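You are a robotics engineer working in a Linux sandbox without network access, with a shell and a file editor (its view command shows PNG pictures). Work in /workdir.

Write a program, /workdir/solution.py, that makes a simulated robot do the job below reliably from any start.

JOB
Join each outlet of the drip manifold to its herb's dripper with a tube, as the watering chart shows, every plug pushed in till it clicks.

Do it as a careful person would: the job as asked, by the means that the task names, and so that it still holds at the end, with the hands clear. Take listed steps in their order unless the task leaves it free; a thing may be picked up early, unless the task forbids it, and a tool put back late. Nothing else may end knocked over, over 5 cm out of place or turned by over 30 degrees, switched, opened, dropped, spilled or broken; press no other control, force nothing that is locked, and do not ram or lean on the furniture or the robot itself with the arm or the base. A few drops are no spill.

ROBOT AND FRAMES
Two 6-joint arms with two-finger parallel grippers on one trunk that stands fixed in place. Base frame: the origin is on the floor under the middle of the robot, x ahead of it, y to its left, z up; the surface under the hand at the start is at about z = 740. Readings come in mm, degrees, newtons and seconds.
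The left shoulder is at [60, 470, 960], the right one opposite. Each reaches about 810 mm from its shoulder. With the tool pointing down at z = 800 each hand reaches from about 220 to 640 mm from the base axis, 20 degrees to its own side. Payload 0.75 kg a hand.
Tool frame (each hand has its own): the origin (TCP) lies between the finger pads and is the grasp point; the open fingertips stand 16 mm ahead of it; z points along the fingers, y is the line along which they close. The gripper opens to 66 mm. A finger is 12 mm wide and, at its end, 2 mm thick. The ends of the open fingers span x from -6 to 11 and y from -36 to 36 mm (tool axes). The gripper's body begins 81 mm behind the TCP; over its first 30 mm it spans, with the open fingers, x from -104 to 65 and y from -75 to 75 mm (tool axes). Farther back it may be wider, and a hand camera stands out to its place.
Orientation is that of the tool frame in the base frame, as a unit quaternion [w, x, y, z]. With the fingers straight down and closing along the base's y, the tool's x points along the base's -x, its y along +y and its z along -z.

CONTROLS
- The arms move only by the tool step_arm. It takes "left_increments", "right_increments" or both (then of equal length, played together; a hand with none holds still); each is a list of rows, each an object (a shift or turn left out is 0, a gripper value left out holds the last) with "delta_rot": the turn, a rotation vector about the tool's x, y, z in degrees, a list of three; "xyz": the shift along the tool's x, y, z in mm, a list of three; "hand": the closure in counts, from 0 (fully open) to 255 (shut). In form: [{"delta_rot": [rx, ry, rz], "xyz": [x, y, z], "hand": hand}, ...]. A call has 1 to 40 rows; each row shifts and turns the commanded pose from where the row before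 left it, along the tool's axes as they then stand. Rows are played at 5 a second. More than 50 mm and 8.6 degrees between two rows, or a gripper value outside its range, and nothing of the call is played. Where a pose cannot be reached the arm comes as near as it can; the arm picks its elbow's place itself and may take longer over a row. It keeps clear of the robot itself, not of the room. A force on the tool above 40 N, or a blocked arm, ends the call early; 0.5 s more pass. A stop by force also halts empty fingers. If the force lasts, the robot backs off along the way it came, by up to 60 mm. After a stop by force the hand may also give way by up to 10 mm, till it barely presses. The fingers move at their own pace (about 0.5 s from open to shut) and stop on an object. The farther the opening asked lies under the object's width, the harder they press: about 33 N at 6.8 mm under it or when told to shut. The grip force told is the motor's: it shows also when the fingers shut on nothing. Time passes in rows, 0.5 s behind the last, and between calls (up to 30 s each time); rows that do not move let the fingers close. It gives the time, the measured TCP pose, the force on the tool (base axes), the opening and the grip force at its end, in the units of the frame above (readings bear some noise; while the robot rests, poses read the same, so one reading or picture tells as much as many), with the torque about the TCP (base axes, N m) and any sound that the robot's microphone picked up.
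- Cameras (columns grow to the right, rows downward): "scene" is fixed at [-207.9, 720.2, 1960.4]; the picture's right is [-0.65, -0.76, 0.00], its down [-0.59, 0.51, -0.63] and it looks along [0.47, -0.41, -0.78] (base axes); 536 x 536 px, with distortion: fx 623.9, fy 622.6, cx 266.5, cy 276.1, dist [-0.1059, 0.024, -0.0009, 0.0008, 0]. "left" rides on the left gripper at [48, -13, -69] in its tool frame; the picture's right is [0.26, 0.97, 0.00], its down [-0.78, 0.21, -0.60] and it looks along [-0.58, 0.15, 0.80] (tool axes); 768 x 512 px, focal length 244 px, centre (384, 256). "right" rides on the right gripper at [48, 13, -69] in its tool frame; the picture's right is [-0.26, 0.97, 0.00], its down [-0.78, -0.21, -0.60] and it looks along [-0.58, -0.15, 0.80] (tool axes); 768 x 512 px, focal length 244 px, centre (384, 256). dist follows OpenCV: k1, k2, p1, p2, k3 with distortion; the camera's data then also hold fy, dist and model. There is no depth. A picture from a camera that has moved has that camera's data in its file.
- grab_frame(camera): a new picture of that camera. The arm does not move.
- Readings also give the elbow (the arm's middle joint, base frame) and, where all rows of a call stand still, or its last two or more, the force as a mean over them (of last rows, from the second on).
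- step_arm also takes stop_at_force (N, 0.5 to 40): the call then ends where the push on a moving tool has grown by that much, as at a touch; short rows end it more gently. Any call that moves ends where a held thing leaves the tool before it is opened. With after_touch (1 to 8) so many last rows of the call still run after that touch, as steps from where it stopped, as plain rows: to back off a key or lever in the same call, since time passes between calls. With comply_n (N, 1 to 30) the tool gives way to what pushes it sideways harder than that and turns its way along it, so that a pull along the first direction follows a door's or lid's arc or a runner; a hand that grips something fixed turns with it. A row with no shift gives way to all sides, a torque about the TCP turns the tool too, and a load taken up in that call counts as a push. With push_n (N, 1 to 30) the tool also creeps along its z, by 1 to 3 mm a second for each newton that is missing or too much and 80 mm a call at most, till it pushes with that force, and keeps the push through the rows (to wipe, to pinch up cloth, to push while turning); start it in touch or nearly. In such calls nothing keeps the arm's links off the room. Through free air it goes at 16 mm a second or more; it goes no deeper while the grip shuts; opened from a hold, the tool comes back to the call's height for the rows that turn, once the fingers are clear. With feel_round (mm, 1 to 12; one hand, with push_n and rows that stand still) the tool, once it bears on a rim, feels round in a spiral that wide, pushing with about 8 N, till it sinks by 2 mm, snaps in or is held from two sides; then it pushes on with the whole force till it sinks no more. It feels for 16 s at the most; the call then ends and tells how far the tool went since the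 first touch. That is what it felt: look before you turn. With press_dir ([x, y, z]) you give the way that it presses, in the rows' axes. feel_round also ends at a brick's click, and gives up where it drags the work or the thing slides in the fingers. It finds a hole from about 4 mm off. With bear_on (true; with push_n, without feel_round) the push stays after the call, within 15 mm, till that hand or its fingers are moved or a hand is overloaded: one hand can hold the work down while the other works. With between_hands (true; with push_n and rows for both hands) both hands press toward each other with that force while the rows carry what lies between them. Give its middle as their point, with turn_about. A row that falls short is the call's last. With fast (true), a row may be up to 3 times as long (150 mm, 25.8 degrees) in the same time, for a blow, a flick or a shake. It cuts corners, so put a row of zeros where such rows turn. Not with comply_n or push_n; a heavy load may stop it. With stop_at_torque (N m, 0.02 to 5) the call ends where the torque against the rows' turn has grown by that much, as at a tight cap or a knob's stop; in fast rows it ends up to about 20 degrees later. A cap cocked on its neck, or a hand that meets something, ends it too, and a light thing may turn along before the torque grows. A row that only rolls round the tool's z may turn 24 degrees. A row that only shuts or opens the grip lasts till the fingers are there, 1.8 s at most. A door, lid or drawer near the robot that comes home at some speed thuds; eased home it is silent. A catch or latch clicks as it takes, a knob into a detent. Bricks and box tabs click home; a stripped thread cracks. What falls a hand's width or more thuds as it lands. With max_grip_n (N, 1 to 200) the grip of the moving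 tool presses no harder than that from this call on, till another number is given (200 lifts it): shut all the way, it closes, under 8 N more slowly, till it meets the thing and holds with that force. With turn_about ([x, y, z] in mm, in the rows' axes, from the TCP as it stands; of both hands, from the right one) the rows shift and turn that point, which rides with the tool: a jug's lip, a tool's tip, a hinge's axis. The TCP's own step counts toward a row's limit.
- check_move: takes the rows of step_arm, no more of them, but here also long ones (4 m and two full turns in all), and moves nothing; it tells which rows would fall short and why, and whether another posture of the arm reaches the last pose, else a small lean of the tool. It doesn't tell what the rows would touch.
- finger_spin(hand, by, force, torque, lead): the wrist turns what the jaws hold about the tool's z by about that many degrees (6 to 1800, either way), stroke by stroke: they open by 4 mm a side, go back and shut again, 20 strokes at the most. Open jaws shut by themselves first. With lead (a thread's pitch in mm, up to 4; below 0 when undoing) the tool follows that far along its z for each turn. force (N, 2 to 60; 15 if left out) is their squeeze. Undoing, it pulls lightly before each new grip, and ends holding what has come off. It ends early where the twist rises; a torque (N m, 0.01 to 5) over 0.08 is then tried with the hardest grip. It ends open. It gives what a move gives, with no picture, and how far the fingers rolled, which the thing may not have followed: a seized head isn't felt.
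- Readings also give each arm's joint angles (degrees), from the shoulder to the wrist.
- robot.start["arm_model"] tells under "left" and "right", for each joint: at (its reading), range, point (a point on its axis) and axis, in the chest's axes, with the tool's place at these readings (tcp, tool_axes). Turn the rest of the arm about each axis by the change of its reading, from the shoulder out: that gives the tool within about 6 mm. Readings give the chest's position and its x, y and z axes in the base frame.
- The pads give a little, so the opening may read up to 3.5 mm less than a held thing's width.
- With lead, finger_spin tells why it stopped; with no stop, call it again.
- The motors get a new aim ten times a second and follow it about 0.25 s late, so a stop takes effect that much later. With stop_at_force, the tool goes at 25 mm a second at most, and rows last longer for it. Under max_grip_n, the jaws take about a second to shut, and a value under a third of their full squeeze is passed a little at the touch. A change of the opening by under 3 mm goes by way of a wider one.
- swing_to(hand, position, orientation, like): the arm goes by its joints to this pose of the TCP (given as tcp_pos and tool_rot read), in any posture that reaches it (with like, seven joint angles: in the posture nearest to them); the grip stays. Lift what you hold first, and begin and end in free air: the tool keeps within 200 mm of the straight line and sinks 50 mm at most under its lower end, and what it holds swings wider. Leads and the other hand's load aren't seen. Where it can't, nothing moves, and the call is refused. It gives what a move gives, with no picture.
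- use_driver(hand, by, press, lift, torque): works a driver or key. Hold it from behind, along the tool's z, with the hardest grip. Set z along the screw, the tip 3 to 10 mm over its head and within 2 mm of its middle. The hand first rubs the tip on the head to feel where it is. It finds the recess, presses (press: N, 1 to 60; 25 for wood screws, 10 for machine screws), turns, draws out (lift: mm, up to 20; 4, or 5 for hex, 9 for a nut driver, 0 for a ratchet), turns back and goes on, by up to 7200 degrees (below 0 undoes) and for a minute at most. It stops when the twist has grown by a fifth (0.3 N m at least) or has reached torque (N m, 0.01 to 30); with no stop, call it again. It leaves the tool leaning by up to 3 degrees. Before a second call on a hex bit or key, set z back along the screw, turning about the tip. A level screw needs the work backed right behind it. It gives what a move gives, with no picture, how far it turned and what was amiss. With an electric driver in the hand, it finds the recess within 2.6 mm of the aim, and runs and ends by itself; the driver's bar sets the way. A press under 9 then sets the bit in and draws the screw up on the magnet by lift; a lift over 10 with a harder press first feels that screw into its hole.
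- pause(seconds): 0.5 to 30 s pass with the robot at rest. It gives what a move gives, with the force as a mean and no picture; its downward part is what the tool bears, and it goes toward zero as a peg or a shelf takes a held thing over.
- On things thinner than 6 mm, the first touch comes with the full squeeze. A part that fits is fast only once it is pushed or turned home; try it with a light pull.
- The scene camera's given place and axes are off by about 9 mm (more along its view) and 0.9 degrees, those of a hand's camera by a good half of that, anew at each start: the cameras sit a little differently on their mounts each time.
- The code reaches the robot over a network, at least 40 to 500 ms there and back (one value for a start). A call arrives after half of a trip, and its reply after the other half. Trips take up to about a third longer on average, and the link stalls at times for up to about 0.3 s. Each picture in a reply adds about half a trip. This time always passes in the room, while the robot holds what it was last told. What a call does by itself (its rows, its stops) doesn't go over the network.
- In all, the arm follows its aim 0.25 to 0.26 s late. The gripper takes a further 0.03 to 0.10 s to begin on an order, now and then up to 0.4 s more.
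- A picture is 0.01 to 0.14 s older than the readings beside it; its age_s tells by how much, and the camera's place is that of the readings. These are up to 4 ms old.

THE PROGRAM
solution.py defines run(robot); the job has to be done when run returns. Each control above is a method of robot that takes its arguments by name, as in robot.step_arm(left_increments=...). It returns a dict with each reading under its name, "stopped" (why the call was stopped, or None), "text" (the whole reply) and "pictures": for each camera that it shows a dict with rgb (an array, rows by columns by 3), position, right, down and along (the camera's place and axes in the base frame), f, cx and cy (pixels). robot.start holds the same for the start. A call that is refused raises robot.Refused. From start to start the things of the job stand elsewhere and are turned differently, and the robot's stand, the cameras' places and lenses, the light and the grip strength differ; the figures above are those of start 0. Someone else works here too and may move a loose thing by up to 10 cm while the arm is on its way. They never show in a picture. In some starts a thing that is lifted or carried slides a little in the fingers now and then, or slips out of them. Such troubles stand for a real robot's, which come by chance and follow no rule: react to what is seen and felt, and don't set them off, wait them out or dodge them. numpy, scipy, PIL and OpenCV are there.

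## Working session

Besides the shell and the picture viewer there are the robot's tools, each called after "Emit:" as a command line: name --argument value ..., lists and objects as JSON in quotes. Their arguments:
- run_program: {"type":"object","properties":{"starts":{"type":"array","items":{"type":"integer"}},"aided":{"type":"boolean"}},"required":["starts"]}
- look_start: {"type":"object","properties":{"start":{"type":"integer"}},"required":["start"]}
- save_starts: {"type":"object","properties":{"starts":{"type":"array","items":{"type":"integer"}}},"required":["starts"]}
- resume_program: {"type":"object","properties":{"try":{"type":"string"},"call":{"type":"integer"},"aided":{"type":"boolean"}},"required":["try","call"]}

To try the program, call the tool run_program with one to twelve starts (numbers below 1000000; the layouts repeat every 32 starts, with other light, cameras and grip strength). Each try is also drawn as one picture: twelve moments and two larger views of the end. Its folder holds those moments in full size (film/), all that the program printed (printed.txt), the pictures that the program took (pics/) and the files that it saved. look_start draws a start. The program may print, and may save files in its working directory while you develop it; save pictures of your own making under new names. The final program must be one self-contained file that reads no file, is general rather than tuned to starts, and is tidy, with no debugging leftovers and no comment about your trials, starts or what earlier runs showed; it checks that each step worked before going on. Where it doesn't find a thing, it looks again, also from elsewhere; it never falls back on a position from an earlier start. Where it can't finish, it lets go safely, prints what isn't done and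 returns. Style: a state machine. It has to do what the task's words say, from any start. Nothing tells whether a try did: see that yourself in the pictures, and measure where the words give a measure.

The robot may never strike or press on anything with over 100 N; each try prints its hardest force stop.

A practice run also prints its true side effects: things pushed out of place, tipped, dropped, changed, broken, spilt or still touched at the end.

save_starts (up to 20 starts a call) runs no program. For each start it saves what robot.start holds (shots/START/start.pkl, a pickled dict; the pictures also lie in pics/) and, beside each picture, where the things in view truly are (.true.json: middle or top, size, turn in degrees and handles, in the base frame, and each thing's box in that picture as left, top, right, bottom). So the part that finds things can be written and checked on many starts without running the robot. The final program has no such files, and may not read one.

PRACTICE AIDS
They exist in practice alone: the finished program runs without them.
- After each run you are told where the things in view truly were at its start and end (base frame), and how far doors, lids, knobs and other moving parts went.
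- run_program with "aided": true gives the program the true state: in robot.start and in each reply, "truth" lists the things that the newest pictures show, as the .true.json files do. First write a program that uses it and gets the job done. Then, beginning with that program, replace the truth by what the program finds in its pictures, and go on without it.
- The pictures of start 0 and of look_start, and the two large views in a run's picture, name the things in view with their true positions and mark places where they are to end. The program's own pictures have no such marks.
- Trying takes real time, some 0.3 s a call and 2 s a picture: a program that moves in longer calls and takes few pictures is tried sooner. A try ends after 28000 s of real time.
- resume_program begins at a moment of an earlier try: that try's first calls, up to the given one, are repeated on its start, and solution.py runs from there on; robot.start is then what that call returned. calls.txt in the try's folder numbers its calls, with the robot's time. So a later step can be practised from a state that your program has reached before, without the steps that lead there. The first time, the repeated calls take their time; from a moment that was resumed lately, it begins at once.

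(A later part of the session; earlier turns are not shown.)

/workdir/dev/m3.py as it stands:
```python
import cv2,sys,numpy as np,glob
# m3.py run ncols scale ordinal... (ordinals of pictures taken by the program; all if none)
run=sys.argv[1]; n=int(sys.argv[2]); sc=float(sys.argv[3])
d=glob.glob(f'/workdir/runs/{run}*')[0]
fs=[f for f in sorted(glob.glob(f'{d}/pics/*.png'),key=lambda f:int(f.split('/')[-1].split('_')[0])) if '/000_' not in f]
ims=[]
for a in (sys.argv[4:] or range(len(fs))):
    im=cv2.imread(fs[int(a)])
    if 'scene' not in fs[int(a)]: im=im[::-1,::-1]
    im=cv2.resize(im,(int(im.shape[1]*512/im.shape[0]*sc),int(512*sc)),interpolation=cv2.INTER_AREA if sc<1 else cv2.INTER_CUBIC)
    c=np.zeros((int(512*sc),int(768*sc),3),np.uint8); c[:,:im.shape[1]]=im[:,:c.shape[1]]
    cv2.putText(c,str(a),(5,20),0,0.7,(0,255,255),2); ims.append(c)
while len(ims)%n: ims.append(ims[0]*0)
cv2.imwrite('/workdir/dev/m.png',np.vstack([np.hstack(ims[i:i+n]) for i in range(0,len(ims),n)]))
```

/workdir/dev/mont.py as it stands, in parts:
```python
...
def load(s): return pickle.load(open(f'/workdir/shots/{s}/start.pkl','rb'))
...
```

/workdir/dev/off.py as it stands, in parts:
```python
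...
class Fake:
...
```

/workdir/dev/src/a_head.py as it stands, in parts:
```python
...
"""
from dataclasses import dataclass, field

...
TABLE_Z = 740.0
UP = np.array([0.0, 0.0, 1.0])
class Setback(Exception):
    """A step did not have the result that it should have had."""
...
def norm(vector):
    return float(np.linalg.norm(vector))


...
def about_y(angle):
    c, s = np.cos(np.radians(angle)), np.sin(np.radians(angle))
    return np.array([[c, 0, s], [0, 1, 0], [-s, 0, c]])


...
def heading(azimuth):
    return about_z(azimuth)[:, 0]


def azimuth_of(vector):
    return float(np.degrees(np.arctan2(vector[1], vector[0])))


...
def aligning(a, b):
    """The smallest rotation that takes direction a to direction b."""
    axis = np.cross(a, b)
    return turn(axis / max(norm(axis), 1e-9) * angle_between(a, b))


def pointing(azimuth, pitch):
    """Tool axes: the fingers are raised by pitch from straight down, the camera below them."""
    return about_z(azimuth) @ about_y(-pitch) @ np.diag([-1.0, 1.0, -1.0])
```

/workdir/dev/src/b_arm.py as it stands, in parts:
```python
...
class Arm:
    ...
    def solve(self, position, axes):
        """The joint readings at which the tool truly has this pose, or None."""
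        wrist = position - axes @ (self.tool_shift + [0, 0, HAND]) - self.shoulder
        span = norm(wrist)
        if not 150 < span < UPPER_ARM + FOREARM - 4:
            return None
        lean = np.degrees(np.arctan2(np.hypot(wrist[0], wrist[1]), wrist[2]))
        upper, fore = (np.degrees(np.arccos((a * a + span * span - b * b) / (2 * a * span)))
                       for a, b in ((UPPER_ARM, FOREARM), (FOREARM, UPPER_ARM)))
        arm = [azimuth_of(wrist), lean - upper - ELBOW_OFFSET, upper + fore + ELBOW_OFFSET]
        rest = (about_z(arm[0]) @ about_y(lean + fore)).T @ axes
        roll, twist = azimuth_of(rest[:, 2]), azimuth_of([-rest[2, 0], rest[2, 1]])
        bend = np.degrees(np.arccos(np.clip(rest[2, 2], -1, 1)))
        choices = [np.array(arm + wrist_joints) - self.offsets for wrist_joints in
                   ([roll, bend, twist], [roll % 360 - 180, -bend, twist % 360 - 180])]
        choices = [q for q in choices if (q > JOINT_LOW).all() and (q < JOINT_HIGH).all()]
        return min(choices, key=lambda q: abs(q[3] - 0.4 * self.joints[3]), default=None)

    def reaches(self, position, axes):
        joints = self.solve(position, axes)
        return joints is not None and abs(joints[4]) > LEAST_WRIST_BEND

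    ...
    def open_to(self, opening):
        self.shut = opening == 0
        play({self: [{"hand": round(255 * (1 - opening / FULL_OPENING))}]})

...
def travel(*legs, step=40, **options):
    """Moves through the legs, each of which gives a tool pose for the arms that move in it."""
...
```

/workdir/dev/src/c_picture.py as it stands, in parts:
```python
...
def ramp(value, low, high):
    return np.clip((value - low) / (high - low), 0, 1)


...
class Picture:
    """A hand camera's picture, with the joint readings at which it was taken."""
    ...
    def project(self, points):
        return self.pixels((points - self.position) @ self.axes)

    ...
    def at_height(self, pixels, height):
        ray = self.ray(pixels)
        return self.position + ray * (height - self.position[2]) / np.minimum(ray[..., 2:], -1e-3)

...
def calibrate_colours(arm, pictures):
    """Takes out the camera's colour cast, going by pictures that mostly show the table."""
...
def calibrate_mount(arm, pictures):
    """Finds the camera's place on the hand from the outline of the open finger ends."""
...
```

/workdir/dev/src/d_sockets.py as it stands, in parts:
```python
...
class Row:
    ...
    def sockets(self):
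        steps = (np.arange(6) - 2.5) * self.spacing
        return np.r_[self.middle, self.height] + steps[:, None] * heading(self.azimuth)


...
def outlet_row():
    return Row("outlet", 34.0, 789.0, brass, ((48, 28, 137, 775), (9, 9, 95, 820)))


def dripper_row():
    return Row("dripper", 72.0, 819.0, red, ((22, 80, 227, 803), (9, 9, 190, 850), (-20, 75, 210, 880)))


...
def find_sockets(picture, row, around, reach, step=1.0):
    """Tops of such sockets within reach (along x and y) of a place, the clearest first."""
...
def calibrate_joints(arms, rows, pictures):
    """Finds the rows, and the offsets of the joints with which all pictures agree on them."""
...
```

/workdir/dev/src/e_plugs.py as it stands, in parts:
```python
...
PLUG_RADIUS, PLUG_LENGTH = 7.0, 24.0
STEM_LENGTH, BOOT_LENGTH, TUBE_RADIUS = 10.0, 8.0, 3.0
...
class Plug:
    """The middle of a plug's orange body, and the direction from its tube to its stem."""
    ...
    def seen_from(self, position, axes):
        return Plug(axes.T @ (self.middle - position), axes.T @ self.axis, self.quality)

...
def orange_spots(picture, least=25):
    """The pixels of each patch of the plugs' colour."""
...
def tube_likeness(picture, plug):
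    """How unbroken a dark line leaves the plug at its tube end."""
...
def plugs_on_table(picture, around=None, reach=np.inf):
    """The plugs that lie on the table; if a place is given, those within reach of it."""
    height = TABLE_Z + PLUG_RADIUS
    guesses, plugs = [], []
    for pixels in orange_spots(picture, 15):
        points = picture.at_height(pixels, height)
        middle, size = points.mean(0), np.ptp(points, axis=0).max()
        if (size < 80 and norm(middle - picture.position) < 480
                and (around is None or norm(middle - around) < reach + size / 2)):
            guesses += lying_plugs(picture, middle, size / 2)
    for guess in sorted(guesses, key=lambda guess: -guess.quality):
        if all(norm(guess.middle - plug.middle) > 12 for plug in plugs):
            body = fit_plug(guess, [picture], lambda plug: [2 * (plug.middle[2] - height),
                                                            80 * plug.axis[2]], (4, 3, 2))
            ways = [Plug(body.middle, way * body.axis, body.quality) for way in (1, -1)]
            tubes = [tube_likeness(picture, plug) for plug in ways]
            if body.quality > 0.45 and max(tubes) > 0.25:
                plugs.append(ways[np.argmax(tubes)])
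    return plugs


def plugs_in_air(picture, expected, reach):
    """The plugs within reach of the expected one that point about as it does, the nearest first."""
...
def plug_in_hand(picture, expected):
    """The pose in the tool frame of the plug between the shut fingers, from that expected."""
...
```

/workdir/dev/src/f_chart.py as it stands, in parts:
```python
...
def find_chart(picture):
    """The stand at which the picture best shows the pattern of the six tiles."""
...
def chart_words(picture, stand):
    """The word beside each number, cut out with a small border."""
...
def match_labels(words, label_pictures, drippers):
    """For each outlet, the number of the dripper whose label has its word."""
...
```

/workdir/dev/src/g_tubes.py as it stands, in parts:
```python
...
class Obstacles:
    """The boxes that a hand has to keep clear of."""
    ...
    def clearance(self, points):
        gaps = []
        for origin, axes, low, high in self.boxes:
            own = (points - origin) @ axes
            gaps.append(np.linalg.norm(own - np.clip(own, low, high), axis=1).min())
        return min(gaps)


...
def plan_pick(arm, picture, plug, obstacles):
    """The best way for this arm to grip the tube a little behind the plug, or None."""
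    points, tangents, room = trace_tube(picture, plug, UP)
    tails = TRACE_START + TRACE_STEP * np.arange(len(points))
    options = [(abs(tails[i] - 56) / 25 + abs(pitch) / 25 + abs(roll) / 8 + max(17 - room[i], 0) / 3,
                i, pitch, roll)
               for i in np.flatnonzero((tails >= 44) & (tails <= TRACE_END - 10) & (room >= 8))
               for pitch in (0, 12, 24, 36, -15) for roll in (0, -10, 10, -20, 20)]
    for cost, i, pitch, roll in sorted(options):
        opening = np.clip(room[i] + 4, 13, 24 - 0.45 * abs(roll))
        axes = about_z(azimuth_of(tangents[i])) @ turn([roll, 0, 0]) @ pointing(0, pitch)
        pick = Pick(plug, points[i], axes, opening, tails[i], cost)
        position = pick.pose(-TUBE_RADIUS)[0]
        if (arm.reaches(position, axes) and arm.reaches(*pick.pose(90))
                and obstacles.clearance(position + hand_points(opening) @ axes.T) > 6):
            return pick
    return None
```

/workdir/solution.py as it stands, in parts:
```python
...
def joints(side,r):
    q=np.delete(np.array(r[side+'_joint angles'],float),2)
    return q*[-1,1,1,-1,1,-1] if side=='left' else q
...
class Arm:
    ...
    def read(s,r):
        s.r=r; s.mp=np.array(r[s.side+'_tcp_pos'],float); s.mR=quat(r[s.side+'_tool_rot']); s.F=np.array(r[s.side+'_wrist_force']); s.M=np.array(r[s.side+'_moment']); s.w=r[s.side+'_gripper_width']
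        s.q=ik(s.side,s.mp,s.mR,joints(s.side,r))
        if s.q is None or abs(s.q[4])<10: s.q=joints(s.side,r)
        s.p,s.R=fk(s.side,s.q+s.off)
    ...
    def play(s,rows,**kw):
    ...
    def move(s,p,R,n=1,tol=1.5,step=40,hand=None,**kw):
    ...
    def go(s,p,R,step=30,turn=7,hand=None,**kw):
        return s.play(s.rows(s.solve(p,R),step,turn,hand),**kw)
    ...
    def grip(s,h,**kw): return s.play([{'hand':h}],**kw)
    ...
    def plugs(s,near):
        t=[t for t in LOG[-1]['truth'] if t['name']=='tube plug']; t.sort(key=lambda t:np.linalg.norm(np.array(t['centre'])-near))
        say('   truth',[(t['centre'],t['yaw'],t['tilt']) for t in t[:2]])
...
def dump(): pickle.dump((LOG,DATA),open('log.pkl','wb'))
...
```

```bash
cd /workdir; python - <<'E'
p='dev/src/e_plugs.py'; s=open(p).read()
s=s.replace('''            ways = [Plug(body.middle, way * body.axis, body.quality) for way in (1, -1)]
            tubes = [tube_likeness(picture, plug) for plug in ways]
            if body.quality > 0.45 and max(tubes) > 0.25:
                plugs.append(ways[np.argmax(tubes)])
''','''            behind, ahead = (tube_likeness(picture, Plug(body.middle, way * body.axis)) for way in (1, -1))
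            if body.quality > 0.45 and max(behind, ahead) > 0.25:
                sureness = ramp(abs(behind - ahead), -0.05, 0.15)
                plugs.append(Plug(body.middle, body.axis * (1 if behind > ahead else -1),
                                  body.quality * sureness))
''')
open(p,'w').write(s)
p='dev/src/g_tubes.py'; s=open(p).read()
s=s.replace("opening, tails[i], cost)","opening, tails[i], cost + 4 * (1 - plug.quality))")
open(p,'w').write(s)
E
cat > dev/src/h_rows.py <<'E'
# --------------------------------------------------------------------- keeping track of a row

SEAT_HEIGHT = PLUG_LENGTH / 2


def follow_row(picture, row):
    """Moves the row to where the picture shows its pattern of free and plugged sockets."""
    reach = (150, 130 + 2.5 * row.spacing)
    free = np.array([top[:2] for score, top in find_sockets(picture, row, row.middle, reach)
                     if score > 0.4]).reshape(-1, 2)
    plugged = np.array([picture.at_height(pixels.mean(0), row.height + SEAT_HEIGHT)[:2]
                        for pixels in orange_spots(picture, 60)]).reshape(-1, 2)
    marks = [plugged if number in row.taken else free for number in range(6)]
    slack = np.array([10.0 if number in row.taken else 5.0 for number in range(6)])
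    steps = (np.arange(6) - 2.5) * row.spacing

    def agreement(middle, azimuth):
        tops = middle + steps[:, None] * heading(azimuth)[:2]
        gaps = np.array([np.linalg.norm(own - top, axis=1).min(initial=99) for own, top in zip(marks, tops)])
        strays = np.linalg.norm(free[:, None] - tops, axis=2).min(1) > 10
        return (ramp(gaps / slack, 2, 0.6).sum() - 0.5 * strays.sum()
                - 0.6 * ramp(norm(middle - row.middle), 8, 24) - abs(azimuth - row.azimuth) / 40)

    poses = [(row.middle, row.azimuth)]
    for first, second in combinations(range(6), 2):
        for a, b in product(marks[first], marks[second]):
            azimuth = azimuth_of(b - a)
            if abs(norm(b - a) - (steps[second] - steps[first])) < 8 and abs(azimuth + 90) < 50:
                middle = (a + b - (steps[first] + steps[second]) * heading(azimuth)[:2]) / 2
                poses.append((middle, azimuth))
    scores = [agreement(*pose) for pose in poses]
    if max(scores) > scores[0] + 0.5 and max(scores) > 3.2:
        row.middle, row.azimuth = poses[int(np.argmax(scores))]
    elif scores[0] < 2.5:
        raise Setback(f"the {row.name}s are not clearly in sight")


def socket_top(pictures, row, expected, tolerance):
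    """The top of the free socket near the expected place, from the pictures that show it."""
    seen = []
    for picture in pictures:
        hits = find_sockets(picture, row, expected, (tolerance, tolerance), 0.5)
        if hits and hits[0][0] > 0.4:
            seen.append((picture, picture.project(hits[0][1])))
    if not seen or seen[-1][0] is not pictures[-1]:
        raise Setback(f"the {row.name} is not where it was")
    return least_squares(lambda top: np.r_[np.concatenate([picture.project(top) - pixel
                                                           for picture, pixel in seen]),
                                           1.2 * (top[2] - row.height)], expected, loss="soft_l1").x


E
cat > dev/src/m_job.py <<'E'
# --------------------------------------------------------------------------------------- job

GRIP_POINT, GRIP_ABOVE_MIDDLE = np.array([PAD_MIDDLE, 0, 5.4]), 8.0
GRIP_PITCHES = (50, 55, 60)
STEM_TIP = PLUG_LENGTH / 2 + STEM_LENGTH
MOST_SETBACKS = 10

# Views as hand, place and the azimuth and pitch of the fingers.
TABLE_VIEWS = {"left": [((380, 420, 1000), -15, 2), ((490, 420, 1000), -15, 10)],
               "right": [((380, -250, 1000), 15, 2), ((490, -250, 1000), 15, 10)]}
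ROW_VIEWS = {"left": [((470, 250, 930), -65, 35), ((410, 120, 980), -15, 8), ((440, 110, 960), -15, 40)],
             "right": [((470, -120, 930), 65, 35), ((390, 20, 950), 35, 15), ((440, 40, 950), 30, 40)]}
LABEL_VIEWS = {"left": ((370, 130, 890), -15, 55), "right": ((370, 10, 890), 15, 55)}
CHART_VIEW = ((380, 0, 960), 8, 72)
SURVEY_SHIFTS = ((0, 0, 0), (-30, 35, 20), (25, -35, 25), (-45, -20, 45))


def view_pose(view, shift=(0, 0, 0)):
    place, azimuth, pitch = view
    return np.add(place, shift, dtype=float), pointing(azimuth, pitch)


def home_pose(arm):
    return np.array([340.0, 50 + 300 * arm.sign, 1030]), pointing(-15 * arm.sign, 15)


def ideal_grip(pitch):
    """A plug, in the tool frame, that stands upright when the fingers have this pitch."""
    axis = about_y(pitch) @ UP
    return Plug(GRIP_POINT + GRIP_ABOVE_MIDDLE * axis, axis)


def upright(grip, middle, azimuth):
    """The tool pose that has the held plug upright with its middle at this place."""
    axes = pointing(azimuth, np.degrees(np.arctan2(grip.axis[0], grip.axis[2])))
    return middle - axes @ grip.middle, axes


def first_reachable(arm, poses):
    for pose in poses:
        if arm.reaches(*pose):
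            return pose
    raise Setback(f"the {arm.side} arm has no pose for the next step")


def shifted(pose, shift):
    return pose[0] + shift, pose[1]


class State(Enum):
    SURVEY = auto()
    CHOOSE = auto()
    FETCH = auto()
    PRESENT = auto()
    TAKE = auto()
    CARRY = auto()
    INSERT = auto()
    CHECK = auto()
    DONE = auto()


class Job:
    """The state machine. Each state's method does its step, checks it and gives the next state."""

    def __init__(self, robot):
        self.robot = robot
        self.left, self.right = Arm(robot, "left"), Arm(robot, "right")
        self.outlets, self.drippers = outlet_row(), dripper_row()
        self.links, self.chart_stand = {}, None
        self.outlet = self.holder = self.inserter = None
        self.tail = self.expected = self.grip = None
        self.setbacks = 0
        self.steps = {State.SURVEY: self.survey, State.CHOOSE: self.choose, State.FETCH: self.fetch,
                      State.PRESENT: self.present, State.TAKE: self.take, State.CARRY: self.carry,
                      State.INSERT: self.insert, State.CHECK: self.check}

    def run(self, state=State.SURVEY):
        while state is not State.DONE:
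            state = self.advance(state)

    def advance(self, state):
        try:
            return self.steps[state]()
        except Setback as setback:
            print(f"{state.name}: {setback}")
            self.setbacks += 1
            return State.DONE

    @property
    def target(self):
        """The row and number of the socket that is to be plugged next: the dripper comes first."""
        dripper = self.links[self.outlet]
        return (self.outlets, self.outlet) if dripper in self.drippers.taken else (self.drippers, dripper)

    def survey(self):
        shift = SURVEY_SHIFTS[self.setbacks % len(SURVEY_SHIFTS)]
        arms = self.right, self.left
        pictures = {arm: [] for arm in arms}
        for index in range(2):
            travel({arm: view_pose(TABLE_VIEWS[arm.side][index], shift) for arm in arms})
            for arm in arms:
                pictures[arm].append(arm.look())
        for arm in arms:
            calibrate_colours(arm, pictures[arm])
            calibrate_mount(arm, pictures[arm] + [Picture(arm, self.robot.start["pictures"][arm.side])])
        labels = []
        for arm in arms:
            for view in ROW_VIEWS[arm.side] + [LABEL_VIEWS[arm.side]]:
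                arm.move(view_pose(view, shift))
                pictures[arm].append(arm.look())
            labels.append(pictures[arm].pop())
            if arm is self.right:
                arm.move(view_pose(CHART_VIEW, shift))
                chart = arm.look()
            arm.move(home_pose(arm))
        calibrate_joints(arms, [self.outlets, self.drippers], sum(pictures.values(), []))
        for picture in labels + [chart]:
            picture.place()
        self.chart_stand = find_chart(chart)
        self.links = match_labels(chart_words(chart, self.chart_stand), labels, self.drippers)
        return State.CHOOSE

    def choose(self):
        """Each hand works outward from the middle, so that no tube is in its way."""
        self.setbacks = 0
        for dripper in (3, 4, 5, 2, 1, 0):
            if dripper not in self.drippers.taken:
                self.outlet = next(outlet for outlet in self.links if self.links[outlet] == dripper)
                self.holder, self.inserter = ((self.left, self.right) if dripper >= 3
                                              else (self.right, self.left))
                return State.FETCH
        return State.CHECK

    def picks_in(self, picture, around=None, reach=np.inf):
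        obstacles = Obstacles([self.outlets, self.drippers], self.chart_stand)
        picks = [plan_pick(picture.arm, picture, plug, obstacles)
                 for plug in plugs_on_table(picture, around, reach)
                 if obstacles.clearance(plug.middle[None]) > 3]
        return [pick for pick in picks if pick]

    def fetch(self):
        """The holder grips a tube a little behind one of its plugs and lifts it."""
        arm = self.holder
        arm.open_to(FULL_OPENING)
        picks = []
        for view in TABLE_VIEWS[arm.side]:
            arm.move(view_pose(view))
            picks += self.picks_in(arm.look())
            if any(pick.cost < 0.8 for pick in picks):
                break
        if not picks:
            raise Setback("no tube is found that can be gripped")
        pick = min(picks, key=lambda pick: pick.cost + pick.point[0] / 400)
        for gap, reach in ((90, 60), (22, 12)):
            arm.move(pick.pose(gap))
            picks = self.picks_in(arm.look(), pick.plug.middle, reach)
            if not picks:
                raise Setback("the tube is not where it was")
            pick = min(picks, key=lambda new: new.cost + norm(new.point - pick.point) / 20)
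        arm.open_to(pick.opening)
        arm.settle(*pick.pose(12), tolerance=1.5)
        for _ in range(3):
            arm.move(pick.pose(-12), step=3, stop_at_force=6)
            if (arm.position + FINGER_TIP * arm.axes[:, 2])[2] < TABLE_Z + 3:
                break
        arm.open_to(0)
        if not 1.2 < arm.opening < 6:
            raise Setback("the fingers have not shut on one tube")
        self.tail = Plug(pick.plug.middle, pick.plug.axis).seen_from(arm.position, arm.axes)
        risen = first_reachable(arm, (shifted(pick.pose(0), [-back, 0, 200]) for back in (20, 60, 120)))
        arm.move(pick.pose(40), risen,
                 (np.array([340, risen[0][1], 1170]), pointing(-20 * arm.sign, 25)), step=30)
        if not arm.holds:
            raise Setback("the tube has slipped out")
        return State.PRESENT

    def approach(self, grips):
        """The first of these grips, with an azimuth, that takes the inserter to its socket."""
        row, number = self.target
        wanted = 60 if row is self.drippers else 0
        seat = row.sockets()[number] + SEAT_HEIGHT * UP
        options = sorted((abs(slant - wanted) + 2 * index * 5, index, slant) for index in range(len(grips))
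                         for slant in (range(45, 71, 5) if row is self.drippers else range(0, 61, 5)))
        for _, index, slant in options:
            azimuth = row.azimuth + 90 - self.inserter.sign * slant
            if all(self.inserter.reaches(*upright(grips[index], seat + shift, azimuth))
                   for shift in (12 * heading(azimuth), 90 * UP - 40 * heading(azimuth))):
                return grips[index], azimuth
        raise Setback(f"the {self.inserter.side} arm does not reach {row.name} {number + 1}")

    def take_pose(self, plug, gap):
        """The inserter's pose for gripping the plug, or this far short of that."""
        azimuth = -self.inserter.sign * (55 if self.target[0] is self.drippers else 85)
        position, axes = upright(self.grip, np.zeros(3), azimuth)
        lean = aligning(-UP, plug.axis)
        return plug.middle + lean @ (position - gap * heading(azimuth)), lean @ axes

    def present(self):
        """The holder lets the next plug hang where the inserter can take it."""
        holder, inserter = self.holder, self.inserter
        self.grip, _ = self.approach([ideal_grip(pitch) for pitch in GRIP_PITCHES])
        inserter.open_to(FULL_OPENING)
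        if self.target[0] is self.drippers:
            azimuth = -55 * holder.sign
            pose = np.array([315.0, 0, 1195]), pointing(azimuth, 45)
            self.expected = Plug(pose[0] + 60 * heading(azimuth) - 240 * UP, -UP)
            holder.move(pose, step=30)
        else:
            outlet, dripper = self.outlets.sockets()[self.outlet], self.drippers.sockets()[self.links[self.outlet]]
            pitch = 75 - np.degrees(np.arctan2(2.5 - self.tail.middle[2] + 10, self.tail.middle[0]))
            axes = pointing(-65 * holder.sign, pitch)
            pose = first_reachable(holder, (
                (np.array([outlet[0] - 65, 0.65 * dripper[1] + 0.35 * outlet[1] + holder.sign * aside, 905])
                 - axes @ self.tail.middle, axes) for aside in range(0, 200, 15)))
            self.expected = Plug(pose[0] + axes @ self.tail.middle, -UP)
            inserter.move(shifted(self.take_pose(self.expected, 150), 30 * UP))
            holder.move(first_reachable(holder, (shifted(pose, [0, holder.sign * aside, 90])
                                                 for aside in range(0, 100, 15))), pose, step=25)
        if not holder.holds:
            raise Setback("the tube has slipped out")
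        return State.TAKE

    def take(self):
        """The inserter grips the hanging plug."""
        arm, plug = self.inserter, self.expected
        arm.move(shifted(self.take_pose(plug, 130), 30 * UP))
        for gap, reach in ((55, 110), (20, 30), (0, 15), (None, 12)):
            found = plugs_in_air(arm.look(), plug, reach)
            if not found:
                raise Setback("the hanging plug is not seen")
            plug = found[0]
            if gap is not None:
                arm.settle(*self.take_pose(plug, gap), tolerance=8 if gap else 2)
            if gap == 20:
                arm.open_to(40)
        arm.open_to(0)
        if not 10 < arm.opening < 15.5:
            raise Setback("the fingers have not shut on the plug")
        self.grip = plug_in_hand(arm.look(), plug.seen_from(arm.position, arm.axes))
        if self.target[0] is self.outlets:
            self.holder.open_to(36)
            self.holder.move(shifted((self.holder.position, self.holder.axes), -100 * self.holder.axes[:, 2]),
                             home_pose(self.holder))
        return State.CARRY

    def escort_pose(self, middle):
        """A pose for the holder that keeps the tube slack and high while the plug is at this place."""
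        azimuth = azimuth_of(middle - self.holder.shoulder)
        return first_reachable(self.holder, (
            (middle + rise * UP - back * heading(azimuth), pointing(azimuth, pitch))
            for back, rise in ((80, 240), (120, 230), (160, 215), (195, 195), (230, 170), (260, 130))
            for pitch in (45, 55, 65, 75)))

    def carry(self):
        """The inserter brings the plug near its socket, round the tubes that are in place."""
        row, number = self.target
        arm = self.inserter
        _, azimuth = self.approach([self.grip])
        top = row.sockets()[number]
        near = top + 75 * UP - 45 * heading(azimuth)
        if row is self.drippers:
            taken = [each.sockets()[n][1] for each in (self.outlets, self.drippers) for n in each.taken]
            aside = arm.sign * max(arm.sign * y + 60 for y in taken + [top[1] - 20 * arm.sign])
            places = [np.array([self.outlets.middle[0] - 70, aside, 950]), np.array([near[0], aside, 925]), near]
            legs = [{arm: upright(self.grip, place, azimuth)} for place in places]
            if self.holder.holds:
                for leg, place in zip(legs, places):
                    leg[self.holder] = self.escort_pose(place)
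            travel(*legs, step=25)
        else:
            arm.move(upright(self.grip, near + 10 * UP - 15 * heading(azimuth), azimuth), step=25)
        if not arm.holds:
            raise Setback("the plug has slipped out")
        return State.INSERT

    def insert(self):
        """The inserter pushes the plug into its socket till it clicks, and lets go."""
        row, number = self.target
        arm = self.inserter
        pictures = [arm.look()]
        if row is self.outlets:
            follow_row(pictures[0], row)
        self.grip = plug_in_hand(pictures[0], self.grip)
        _, azimuth = self.approach([self.grip])
        top = socket_top(pictures, row, row.sockets()[number], 10)
        arm.settle(*upright(self.grip, top + (STEM_TIP + 13) * UP, azimuth), tolerance=4)
        pictures.append(arm.look())
        self.grip = plug_in_hand(pictures[1], self.grip)
        top = socket_top(pictures, row, top, 8)
        arm.settle(*upright(self.grip, top + (STEM_TIP + 7) * UP, azimuth), tolerance=1.5)
        reply = play({arm: [{}] * 5}, push_n=15, feel_round=6, press_dir=(arm.axes.T @ -UP).tolist())
        arm.aim = arm.joints.copy()
        if "snap" not in str(reply.get("heard")):
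            raise Setback("the plug has not clicked")
        row.taken.add(number)
        arm.open_to(27 if row is self.outlets else 36)
        seated = arm.position, arm.axes
        arm.move(shifted(seated, -40 * heading(azimuth) + 12 * UP), step=10)
        arm.look()
        arm.move(shifted(seated, -100 * heading(azimuth) + 50 * UP))
        if row is self.drippers:
            return State.PRESENT
        arm.move(home_pose(arm))
        return State.CHOOSE

    def check(self):
        return State.DONE


def run(robot):
    Job(robot).run()
E
sed -i 's/^from dataclasses import dataclass, field$/from dataclasses import dataclass, field\nfrom enum import Enum, auto\nfrom itertools import combinations, product/' dev/src/a_head.py
cat > dev/src/z_dev.py <<'E'


# ---- development wrapper (not part of the final program)
import pickle, traceback, sys, time as _time
np.set_printoptions(precision=1, suppress=True, linewidth=200)
RESUME = None
_OUT = open('out.txt', 'w'); _LOG = []; _N = [0, 0, 0.0]; _T0 = _time.time()
def say(*a): _OUT.write(' '.join(map(str, a)) + '\n'); _OUT.flush()
_print = print
def print(*a): _print(f'[{_N[0]} t={_N[2]:.0f}]', *a); say('!!', *a)
class _Proxy:
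    def __init__(s, r): s.r, s.start, s.Refused, s.truth = r, r.start, r.Refused, None
    def __getattr__(s, n):
        f = getattr(s.r, n)
        def g(**k):
            r = f(**k); _N[0] += 1
            if n == 'grab_frame':
                _N[1] += 1; s.truth = r.get('truth')
            else:
                _N[2] = r['time']; t = f'{_N[0]} t={r["time"]:.0f}'
                for side in ('left', 'right'):
                    if side + '_increments' in k:
                        t += f" {side[0]}{len(k[side + '_increments'])} {np.array(r[side + '_tcp_pos']).round().astype(int)} F={np.array(r[side + '_wrist_force']).round().astype(int)} w={r[side + '_gripper_width']}"
                extra = [l for l in r['text'].split('\n') if not l.startswith(('time', 'left_', 'right_', 'chest', 'left joints', 'right joints'))]
                say(t, *extra)
            return r
        return g
def _state(job):
    d = {k: v for k, v in job.__dict__.items() if k not in ('robot', 'steps', 'left', 'right', 'holder', 'inserter', 'outlets', 'drippers')}
    def plain(v):
        if isinstance(v, Plug): return ('Plug', v.__dict__)
        if isinstance(v, State): return ('State', v.name)
        return v
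    return dict(job={k: plain(v) for k, v in d.items()}, arms={a.side: {k: v for k, v in a.__dict__.items() if k != 'robot'} for a in (job.left, job.right)},
                rows=[(r.middle, r.azimuth, set(r.taken)) for r in (job.outlets, job.drippers)], holder=job.holder and job.holder.side)
def _restore(job, d):
    for k, v in d['job'].items():
        if isinstance(v, tuple) and v and isinstance(v[0], str): v = Plug(**v[1]) if v[0] == 'Plug' else State[v[1]]
        setattr(job, k, v)
    for a in (job.left, job.right): a.__dict__.update(d['arms'][a.side])
    for r, v in zip((job.outlets, job.drippers), d['rows']): r.middle, r.azimuth, r.taken = v
    if d['holder']: job.holder, job.inserter = (job.left, job.right) if d['holder'] == 'left' else (job.right, job.left)
def _spy(name, fmt):
    f = globals()[name]
    def g(*a, **k):
        r = f(*a, **k); say('   ', name, fmt(r, *a, **k)); return r
    globals()[name] = g
_pl = lambda p: f'{p.middle} {np.round(p.axis * 100).astype(int)} q={p.quality:.2f}'
_spy('plugs_in_air', lambda r, *a: '; '.join(map(_pl, r)) + ' exp ' + _pl(a[1]))
_spy('plug_in_hand', lambda r, *a: f'{r.middle} pitch {np.degrees(np.arctan2(r.axis[0], r.axis[2])):.0f} q={r.quality:.2f}')
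_spy('socket_top', lambda r, *a: f'{r} moved {r - a[2]}')
_spy('follow_row', lambda r, *a: f'{a[1].middle} {a[1].azimuth:.1f}')
_spy('plan_pick', lambda r, *a: _pl(a[2]) + (f' -> {r.point} tail {r.tail} open {r.opening} cost {r.cost:.1f} z {np.round(r.axes[:, 2] * 100)}' if r else ' none'))
_spy('calibrate_joints', lambda r, *a: f'n={len(r)} med={np.median(r):.2f} ' + ' '.join(str(x.offsets) for x in a[0]) + ' ' + ' '.join(f'{x.middle} {x.azimuth:.0f}' for x in a[1]))
_spy('match_labels', lambda r, *a: r)
def run(robot):
    rb = _Proxy(robot); job = Job(rb); state = State.SURVEY; states = {}
    look, settle = Arm.look, Arm.settle
    def look2(s):
        p = look(s); say(f'{_N[0]} PIC {_N[1] - 1} {s.side}')
        _LOG.append(dict(call=_N[0], side=s.side, joints=p.joints, opening=p.opening, focal=p.focal, centre=p.centre, truth=rb.truth)); return p
    def settle2(s, position, axes, *a, **k):
        settle(s, position, axes, *a, **k); say('    settled', s.position - position)
    Arm.look, Arm.settle = look2, settle2
    if RESUME:
        name, d = pickle.load(open(f'/workdir/runs/{RESUME[0]}/log.pkl', 'rb'))[1][RESUME[1]]
        _restore(job, d); state = State[name]; _N[0] = RESUME[1]
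    advance = job.advance
    def advance2(state):
        states[_N[0]] = (state.name, pickle.loads(pickle.dumps(_state(job))))
        say(f'== {state.name} call {_N[0]} outlet {job.outlet} real {_time.time() - _T0:.0f}'); return advance(state)
    job.advance = advance2
    try:
        job.run(state)
    except Exception:
        say(traceback.format_exc()); _print(traceback.format_exc()[-600:])
    states[10 ** 6] = ('DONE', _state(job))
    _print('taken', sorted(job.outlets.taken), sorted(job.drippers.taken), f'calls {_N[0]} pics {_N[1]} t {_N[2]:.0f} real {_time.time() - _T0:.0f}')
    pickle.dump((_LOG, states), open('log.pkl', 'wb'))
E
cat > dev/mk.sh <<'E'
#!/bin/bash
# mk.sh [final | RUN CALL]
cd /workdir
if [ "$1" = final ]; then cat dev/src/[a-y]_*.py > solution.py
else cat dev/src/[a-z]_*.py > solution.py; [ -n "$1" ] && sed -i "s/^RESUME = None/RESUME = ('$1', $2)/" solution.py; fi
python -m py_compile solution.py && wc -l solution.py
E
chmod +x dev/mk.sh; dev/mk.sh
```

```text
1425 solution.py
```

Emit:
run_program --starts '[0,3]' --aided true

```text
start 0: the program crashed; ended at 0 s after 0 calls; force stops 0; side effects: none; picture: runs/019_start0/film.png
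truly, at the start (base frame, mm): drip tube middle [558.0, 322.0, 743.0]; tube plug middle [476.0, 317.0, 747.0], turned -117.0 degrees; tube plug middle [459.0, 283.0, 747.0], turned -117.0 degrees; drip tube middle [441.0, 471.0, 743.0]; tube plug middle [332.0, 452.0, 747.0], turned -57.0 degrees; tube plug middle [352.0, 420.0, 747.0], turned -57.0 degrees; drip tube middle [617.0, 572.0, 743.0]; tube plug middle [512.0, 543.0, 747.0], turned -64.0 degrees; tube plug middle [528.0, 509.0, 747.0], turned -64.0 degrees; drip tube middle [470.0, -190.0, 743.0]; tube plug middle [391.0, -111.0, 747.0], turned -124.0 degrees; tube plug middle [362.0, -163.0, 747.0], turned -116.0 degrees; drip tube middle [465.0, -244.0, 745.0]; tube plug middle [357.0, -236.0, 747.0], turned -85.0 degrees; tube plug middle [359.0, -277.0, 747.0], turned -80.0 degrees; drip tube middle [426.0, -341.0, 743.0]
truly, at the end (base frame, mm): drip tube middle [558.0, 322.0, 743.0]; tube plug middle [476.0, 317.0, 747.0], turned -117.0 degrees; tube plug middle [459.0, 283.0, 747.0], turned -117.0 degrees; drip tube middle [441.0, 471.0, 743.0]; tube plug middle [332.0, 452.0, 747.0], turned -57.0 degrees; tube plug middle [352.0, 420.0, 747.0], turned -57.0 degrees; drip tube middle [617.0, 572.0, 743.0]; tube plug middle [512.0, 543.0, 747.0], turned -64.0 degrees; tube plug middle [528.0, 509.0, 747.0], turned -64.0 degrees; drip tube middle [470.0, -190.0, 743.0]; tube plug middle [391.0, -111.0, 747.0], turned -124.0 degrees; tube plug middle [362.0, -163.0, 747.0], turned -116.0 degrees; drip tube middle [465.0, -244.0, 745.0]; tube plug middle [357.0, -236.0, 747.0], turned -85.0 degrees; tube plug middle [359.0, -277.0, 747.0], turned -80.0 degrees; drip tube middle [426.0, -341.0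, 743.0]
Traceback (most recent call last):
  File "solution.py", line 1420, in run
    job.run(state)
    ~~~~~~~^^^^^^^
  File "solution.py", line 1114, in run
    state = self.advance(state)
  File "solution.py", line 1416, in advance2
    states[_N[0]] = (state.name, pickle.loads(pickle.dumps(_state(job))))
                                              ~~~~~~~~~~~~^^^^^^^^^^^^^
AttributeError: Can't get local object 'run.<locals>.advance2'

taken [] [] calls 0 pics 0 t 0 real 0
Traceback (most recent call last):
  File "solution.py", line 1425, in run
    pickle.dump((_LOG, states), open('log.pkl', 'wb'))
    ~~~~~~~~~~~^^^^^^^^^^^^^^^^^^^^^^^^^^^^^^^^^^^^^^^
AttributeError: Can't get local object 'run.<locals>.advance2'

start 3: the program crashed; ended at 0 s after 0 calls; force stops 0; side effects: none; picture: runs/019_start3/film.png
truly, at the start (base frame, mm): drip tube middle [516.0, 357.0, 743.0]; tube plug middle [411.0, 386.0, 747.0], turned -95.0 degrees; tube plug middle [408.0, 348.0, 747.0], turned -96.0 degrees; drip tube middle [406.0, 406.0, 743.0]; tube plug middle [319.0, 443.0, 747.0], turned -128.0 degrees; tube plug middle [296.0, 414.0, 747.0], turned -128.0 degrees; drip tube middle [630.0, 475.0, 743.0]; tube plug middle [533.0, 525.0, 747.0], turned -107.0 degrees; tube plug middle [522.0, 488.0, 747.0], turned -107.0 degrees; drip tube middle [632.0, -180.0, 743.0]; tube plug middle [522.0, -201.0, 747.0], turned -52.0 degrees; tube plug middle [546.0, -231.0, 747.0], turned -52.0 degrees; drip tube middle [516.0, -192.0, 749.0]; tube plug middle [419.0, -147.0, 747.0], turned -107.0 degrees; tube plug middle [408.0, -183.0, 747.0], turned -107.0 degrees; drip tube middle [550.0, -315.0, 743.0]
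truly, at the end (base frame, mm): drip tube middle [516.0, 357.0, 743.0]; tube plug middle [411.0, 386.0, 747.0], turned -95.0 degrees; tube plug middle [408.0, 348.0, 747.0], turned -96.0 degrees; drip tube middle [406.0, 406.0, 743.0]; tube plug middle [319.0, 443.0, 747.0], turned -128.0 degrees; tube plug middle [296.0, 414.0, 747.0], turned -128.0 degrees; drip tube middle [630.0, 475.0, 743.0]; tube plug middle [533.0, 525.0, 747.0], turned -107.0 degrees; tube plug middle [522.0, 488.0, 747.0], turned -107.0 degrees; drip tube middle [632.0, -180.0, 743.0]; tube plug middle [522.0, -201.0, 747.0], turned -52.0 degrees; tube plug middle [546.0, -231.0, 747.0], turned -52.0 degrees; drip tube middle [516.0, -192.0, 749.0]; tube plug middle [419.0, -147.0, 747.0], turned -107.0 degrees; tube plug middle [408.0, -183.0, 747.0], turned -107.0 degrees; drip tube middle [550.0, -315.0, 743.0]
Traceback (most recent call last):
  File "solution.py", line 1420, in run
    job.run(state)
    ~~~~~~~^^^^^^^
  File "solution.py", line 1114, in run
    state = self.advance(state)
  File "solution.py", line 1416, in advance2
    states[_N[0]] = (state.name, pickle.loads(pickle.dumps(_state(job))))
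                                              ~~~~~~~~~~~~^^^^^^^^^^^^^
AttributeError: Can't get local object 'run.<locals>.advance2'

taken [] [] calls 0 pics 0 t 0 real 0
Traceback (most recent call last):
  File "solution.py", line 1425, in run
    pickle.dump((_LOG, states), open('log.pkl', 'wb'))
    ~~~~~~~~~~~^^^^^^^^^^^^^^^^^^^^^^^^^^^^^^^^^^^^^^^
AttributeError: Can't get local object 'run.<locals>.advance2'
```

```bash
cd /workdir; sed -i "s/if k not in ('robot', 'steps',/if k not in ('robot', 'steps', 'advance',/" dev/src/z_dev.py; dev/mk.sh
cat > dev/e.py <<'E'
exec(open('/workdir/dev/off.py').read())
rb=Fake(pickle.load(open('/workdir/shots/0/start.pkl','rb'))); J=Job(rb)
for a in (J.left,J.right):
    for v in TABLE_VIEWS[a.side]+ROW_VIEWS[a.side]+[LABEL_VIEWS[a.side]]+([CHART_VIEW] if a.sign<0 else []):
        print(a.side,v,[a.reaches(*view_pose(v,s)) for s in SURVEY_SHIFTS],a.solve(*view_pose(v)))
    print(a.solve(*home_pose(a)))
E
python dev/e.py
```

```text
1425 solution.py
left ((380, 420, 1000), -15, 2) [np.True_, np.True_, np.True_, np.True_] [ -8.75  -6.78 109.35  -0.23  75.45   6.31]
left ((490, 420, 1000), -15, 10) [np.True_, np.True_, np.True_, np.True_] [-5.91  8.37 91.47 -1.67 70.29  9.52]
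left ((470, 250, 930), -65, 35) [np.True_, np.True_, np.True_, np.True_] [-17.81  11.56 108.03 -38.99  41.97  72.54]
left ((410, 120, 980), -15, 8) [np.True_, np.True_, np.True_, np.True_] [-46.69  23.15  73.43   4.31  76.64 -32.44]
left ((440, 110, 960), -15, 40) [np.True_, np.True_, np.True_, np.True_] [-51.93  15.87  97.52  37.73  39.13 -60.9 ]
left ((370, 130, 890), -15, 55) [np.True_, np.True_, np.True_, np.True_] [-62.96  15.72 123.7  -85.9  -37.58  52.37]
[-24.87 -19.54 117.16   2.75  67.62 -10.58]
right ((380, -250, 1000), 15, 2) [np.True_, np.True_, np.True_, np.True_] [34.86  5.14 95.18 -0.69 77.81 19.99]
right ((490, -250, 1000), 15, 10) [np.True_, np.True_, np.True_, np.True_] [28.02 18.18 77.46 -2.33 74.62 13.45]
right ((470, -120, 930), 65, 35) [np.True_, np.True_, np.True_, np.True_] [ 34.25  21.19  93.29  28.45  38.   -49.11]
right ((390, 20, 950), 35, 15) [np.True_, np.True_, np.True_, np.True_] [58.   41.23 49.35 -5.99 75.64 23.79]
right ((440, 40, 950), 30, 40) [np.True_, np.True_, np.True_, np.True_] [ 58.91  36.6   65.32 -26.14  44.86  42.11]
right ((370, 10, 890), 15, 55) [np.True_, np.True_, np.True_, np.True_] [ 70.86  33.84  90.95 -72.88  45.19 106.62]
right ((380, 0, 960), 8, 72) [np.True_, np.True_, np.True_, np.True_] [ 73.45  31.95  90.52 -86.79  60.05 117.66]
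[ 41.93  -9.01 107.19  -7.23  68.54  28.79]
```

```bash
cd /workdir; sed -i 's/key=lambda q: abs(q\[3\] - 0.4 \* self.joints\[3\]), default=None)/key=lambda q: abs(q[3]) + 90 * (q[4] * self.joints[4] < 0), default=None)/' dev/src/b_arm.py; grep -n "90 \* (q" dev/src/b_arm.py; dev/mk.sh
```

```text
60:        return min(choices, key=lambda q: abs(q[3]) + 90 * (q[4] * self.joints[4] < 0), default=None)
1425 solution.py
```

Emit:
run_program --starts '[0,3]' --aided true

```text
start 0: the program ran to its end; ended at 38 s after 26 calls; force stops 0; side effects: none; picture: runs/020_start0/film.png
truly, at the start (base frame, mm): drip tube middle [558.0, 322.0, 743.0]; tube plug middle [476.0, 317.0, 747.0], turned -117.0 degrees; tube plug middle [459.0, 283.0, 747.0], turned -117.0 degrees; drip tube middle [441.0, 471.0, 743.0]; tube plug middle [332.0, 452.0, 747.0], turned -57.0 degrees; tube plug middle [352.0, 420.0, 747.0], turned -57.0 degrees; drip tube middle [617.0, 572.0, 743.0]; tube plug middle [512.0, 543.0, 747.0], turned -64.0 degrees; tube plug middle [528.0, 509.0, 747.0], turned -64.0 degrees; drip tube middle [470.0, -190.0, 743.0]; tube plug middle [391.0, -111.0, 747.0], turned -124.0 degrees; tube plug middle [362.0, -163.0, 747.0], turned -116.0 degrees; drip tube middle [465.0, -244.0, 745.0]; tube plug middle [357.0, -236.0, 747.0], turned -85.0 degrees; tube plug middle [359.0, -277.0, 747.0], turned -80.0 degrees; drip tube middle [426.0, -341.0, 743.0]
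truly, at the end (base frame, mm): drip tube middle [558.0, 322.0, 743.0]; tube plug middle [476.0, 317.0, 747.0], turned -117.0 degrees; tube plug middle [459.0, 283.0, 747.0], turned -117.0 degrees; drip tube middle [441.0, 471.0, 743.0]; tube plug middle [332.0, 452.0, 747.0], turned -57.0 degrees; tube plug middle [352.0, 420.0, 747.0], turned -57.0 degrees; drip tube middle [617.0, 572.0, 743.0]; tube plug middle [512.0, 543.0, 747.0], turned -64.0 degrees; tube plug middle [528.0, 509.0, 747.0], turned -64.0 degrees; drip tube middle [470.0, -190.0, 743.0]; tube plug middle [391.0, -111.0, 747.0], turned -124.0 degrees; tube plug middle [362.0, -163.0, 747.0], turned -116.0 degrees; drip tube middle [465.0, -244.0, 745.0]; tube plug middle [357.0, -236.0, 747.0], turned -85.0 degrees; tube plug middle [359.0, -277.0, 747.0], turned -80.0 degrees; drip tube middle [426.0, -341.0, 743.0]
[26 t=38] SURVEY: the outlets and drippers are not all in sight
taken [] [] calls 26 pics 13 t 38 real 57

start 3: the program ran to its end; ended at 65 s after 47 calls; force stops 0; side effects: dl tube1 is still touched; picture: runs/020_start3/film.png
truly, at the start (base frame, mm): drip tube middle [516.0, 357.0, 743.0]; tube plug middle [411.0, 386.0, 747.0], turned -95.0 degrees; tube plug middle [408.0, 348.0, 747.0], turned -96.0 degrees; drip tube middle [406.0, 406.0, 743.0]; tube plug middle [319.0, 443.0, 747.0], turned -128.0 degrees; tube plug middle [296.0, 414.0, 747.0], turned -128.0 degrees; drip tube middle [630.0, 475.0, 743.0]; tube plug middle [533.0, 525.0, 747.0], turned -107.0 degrees; tube plug middle [522.0, 488.0, 747.0], turned -107.0 degrees; drip tube middle [632.0, -180.0, 743.0]; tube plug middle [522.0, -201.0, 747.0], turned -52.0 degrees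; tube plug middle [546.0, -231.0, 747.0], turned -52.0 degrees; drip tube middle [516.0, -192.0, 749.0]; tube plug middle [419.0, -147.0, 747.0], turned -107.0 degrees; tube plug middle [408.0, -183.0, 747.0], turned -107.0 degrees; drip tube middle [550.0, -315.0, 743.0]
truly, at the end (base frame, mm): drip tube middle [516.0, 357.0, 743.0]; tube plug middle [411.0, 384.0, 747.0], turned -94.0 degrees; tube plug middle [408.0, 348.0, 747.0], turned -96.0 degrees; drip tube middle [354.0, -71.0, 1124.0]; tube plug middle [349.0, -67.0, 983.0], turned 126.0 degrees; tube plug middle [298.0, 5.0, 1125.0], turned 121.0 degrees; drip tube middle [630.0, 475.0, 743.0]; tube plug middle [533.0, 525.0, 747.0], turned -107.0 degrees; tube plug middle [522.0, 488.0, 747.0], turned -107.0 degrees; drip tube middle [632.0, -180.0, 743.0]; tube plug middle [522.0, -201.0, 747.0], turned -52.0 degrees; tube plug middle [546.0, -231.0, 747.0], turned -52.0 degrees; drip tube middle [516.0, -192.0, 749.0]; tube plug middle [419.0, -147.0, 747.0], turned -107.0 degrees; tube plug middle [408.0, -183.0, 747.0], turned -107.0 degrees; drip tube middle [550.0, -315.0, 743.0]
[47 t=65] TAKE: the hanging plug is not seen
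taken [] [] calls 47 pics 19 t 65 real 145
```

```bash
cd /workdir; tail -n +26 runs/020_start3/out.txt | cut -c1-220; python dev/m3.py 020_start0 4 0.6 0 1 2 3 4 5 6 7 8 9 10 11; cp dev/m.png dev/m1.png;  python dev/m3.py 020_start3 3 0.7 13 14 15 16 17 18
```

```text
25 PIC 12 left
26 t=33 l15 [ 339  352 1030] F=[ 0 -1 -1] w=65.9
    calibrate_joints n=71 med=0.40 [-1.6 -0.  -0.3  3.6  1.1 -3. ] [-0.5 -0.1  0.1  0.9 -1.3  0.8] [419.8  86.2] -94 [540.9  92.4] -89
    match_labels {0: 2, 1: 0, 2: 4, 3: 1, 4: 5, 5: 3}
== CHOOSE call 26 outlet None real 55
== FETCH call 26 outlet 5 real 55
27 t=39 l1 [ 339  352 1032] F=[ 0 -1 -3] w=65.9
28 t=40 l3 [375 416 999] F=[-3  1 -2] w=65.9
29 PIC 13 left
    plan_pick [323.2 444.2 746.9] [-77  64   0] q=1.00 -> [370.3 415.4 742.7] tail 56.0 open 24.0 cost 0.0 z [   0.    0. -100.]
    plan_pick [299.8 414.5 746.8] [-77  64   1] q=1.00 -> [348.1 390.1 742.4] tail 56.0 open 24.0 cost 0.0 z [   0.    0. -100.]
    plan_pick [412.2 348.5 746.7] [-99  12  -1] q=0.83 -> [467.8 341.9 743. ] tail 56.0 open 24.0 cost 1.1 z [ 21.  -2. -98.]
    plan_pick [416.1 386.3 746.8] [-99  10   0] q=0.36 -> [499.8 380.4 743.2] tail 84.0 open 24.0 cost 3.7 z [   0.    0. -100.]
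    plan_pick [525.6 487.9 746.9] [-95  32   0] q=0.89 -> [578.8 470.5 742.9] tail 56.0 open 24.0 cost 0.4 z [   0.    0. -100.]
    plan_pick [536.6 524.1 746.9] [-96  27   0] q=0.89 -> [590.2 507.7 742.8] tail 56.0 open 24.0 cost 0.4 z [   0.    0. -100.]
30 t=42 l5 [347 388 848] F=[0 1 1] w=65.9
31 PIC 14 left
    plan_pick [300.8 415.7 745.7] [-79  62   4] q=1.00 -> [349.5 390.7 739.7] tail 56.0 open 24.0 cost 0.0 z [   0.    0. -100.]
    plan_pick [324.3 445.1 746.5] [-79  61   3] q=1.00 -> [371.7 416.6 740.9] tail 56.0 open 24.0 cost 0.0 z [   0.    0. -100.]
32 t=43 l2 [349 390 779] F=[0 0 1] w=65.9
33 PIC 15 left
    plan_pick [301.3 416.1 745.3] [-79  60   9] q=0.89 -> [349.9 391.2 736.7] tail 56.0 open 24.0 cost 0.4 z [   0.    0. -100.]
34 t=44 l1 [348 390 777] F=[-1  0  1] w=24.2
35 t=45 l1 [349 390 764] F=[1 0 2] w=24.2
    settled [ 0.5 -0.2 -1.1]
36 t=47 l8 [349 390 756] F=[0 0 2] w=24.2 stopped in row 5 (left hand): the force on the tool changed by as much as was asked; the commanded pose now lies on the row's line, as far along as the tool got
37 t=48 l1 [348 390 756] F=[-1  0  0] w=3.5
38 t=52 l16 [ 331  389 1166] F=[ 1  0 -2] w=3.5
== PRESENT call 38 outlet 5 real 98
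39 t=52 r1 [ 337 -254 1030] F=[0 0 0] w=65.9
40 t=56 l17 [ 311   -1 1184] F=[-2  4 -3] w=3.5
== TAKE call 40 outlet 5 real 113
41 t=59 r9 [ 267 -152  999] F=[2 3 0] w=65.9
42 PIC 16 right
    plugs_in_air [381.7 -41.3 983.6] [ 36  15 -92] q=1.00 exp [349.4 -49.1 955. ] [   0    0 -100] q=1.00
43 t=61 r9 [333 -77 978] F=[-2 -2  1] w=65.9
    settled [-0.1  0.8 -1.7]
44 PIC 17 right
    plugs_in_air [360.4 -51.6 992.8] [ 10 -17 -98] q=0.78 exp [381.7 -41.3 983.6] [ 36  15 -92] q=1.00
45 t=64 r9 [ 339  -60 1009] F=[ 1  0 -3] w=65.9
    settled [ 0.2 -1.1 -0.7]
46 t=65 r1 [ 339  -61 1010] F=[ 1  0 -1] w=40.2
47 PIC 18 right
    plugs_in_air  exp [360.4 -51.6 992.8] [ 10 -17 -98] q=0.78
!! TAKE: the hanging plug is not seen
```

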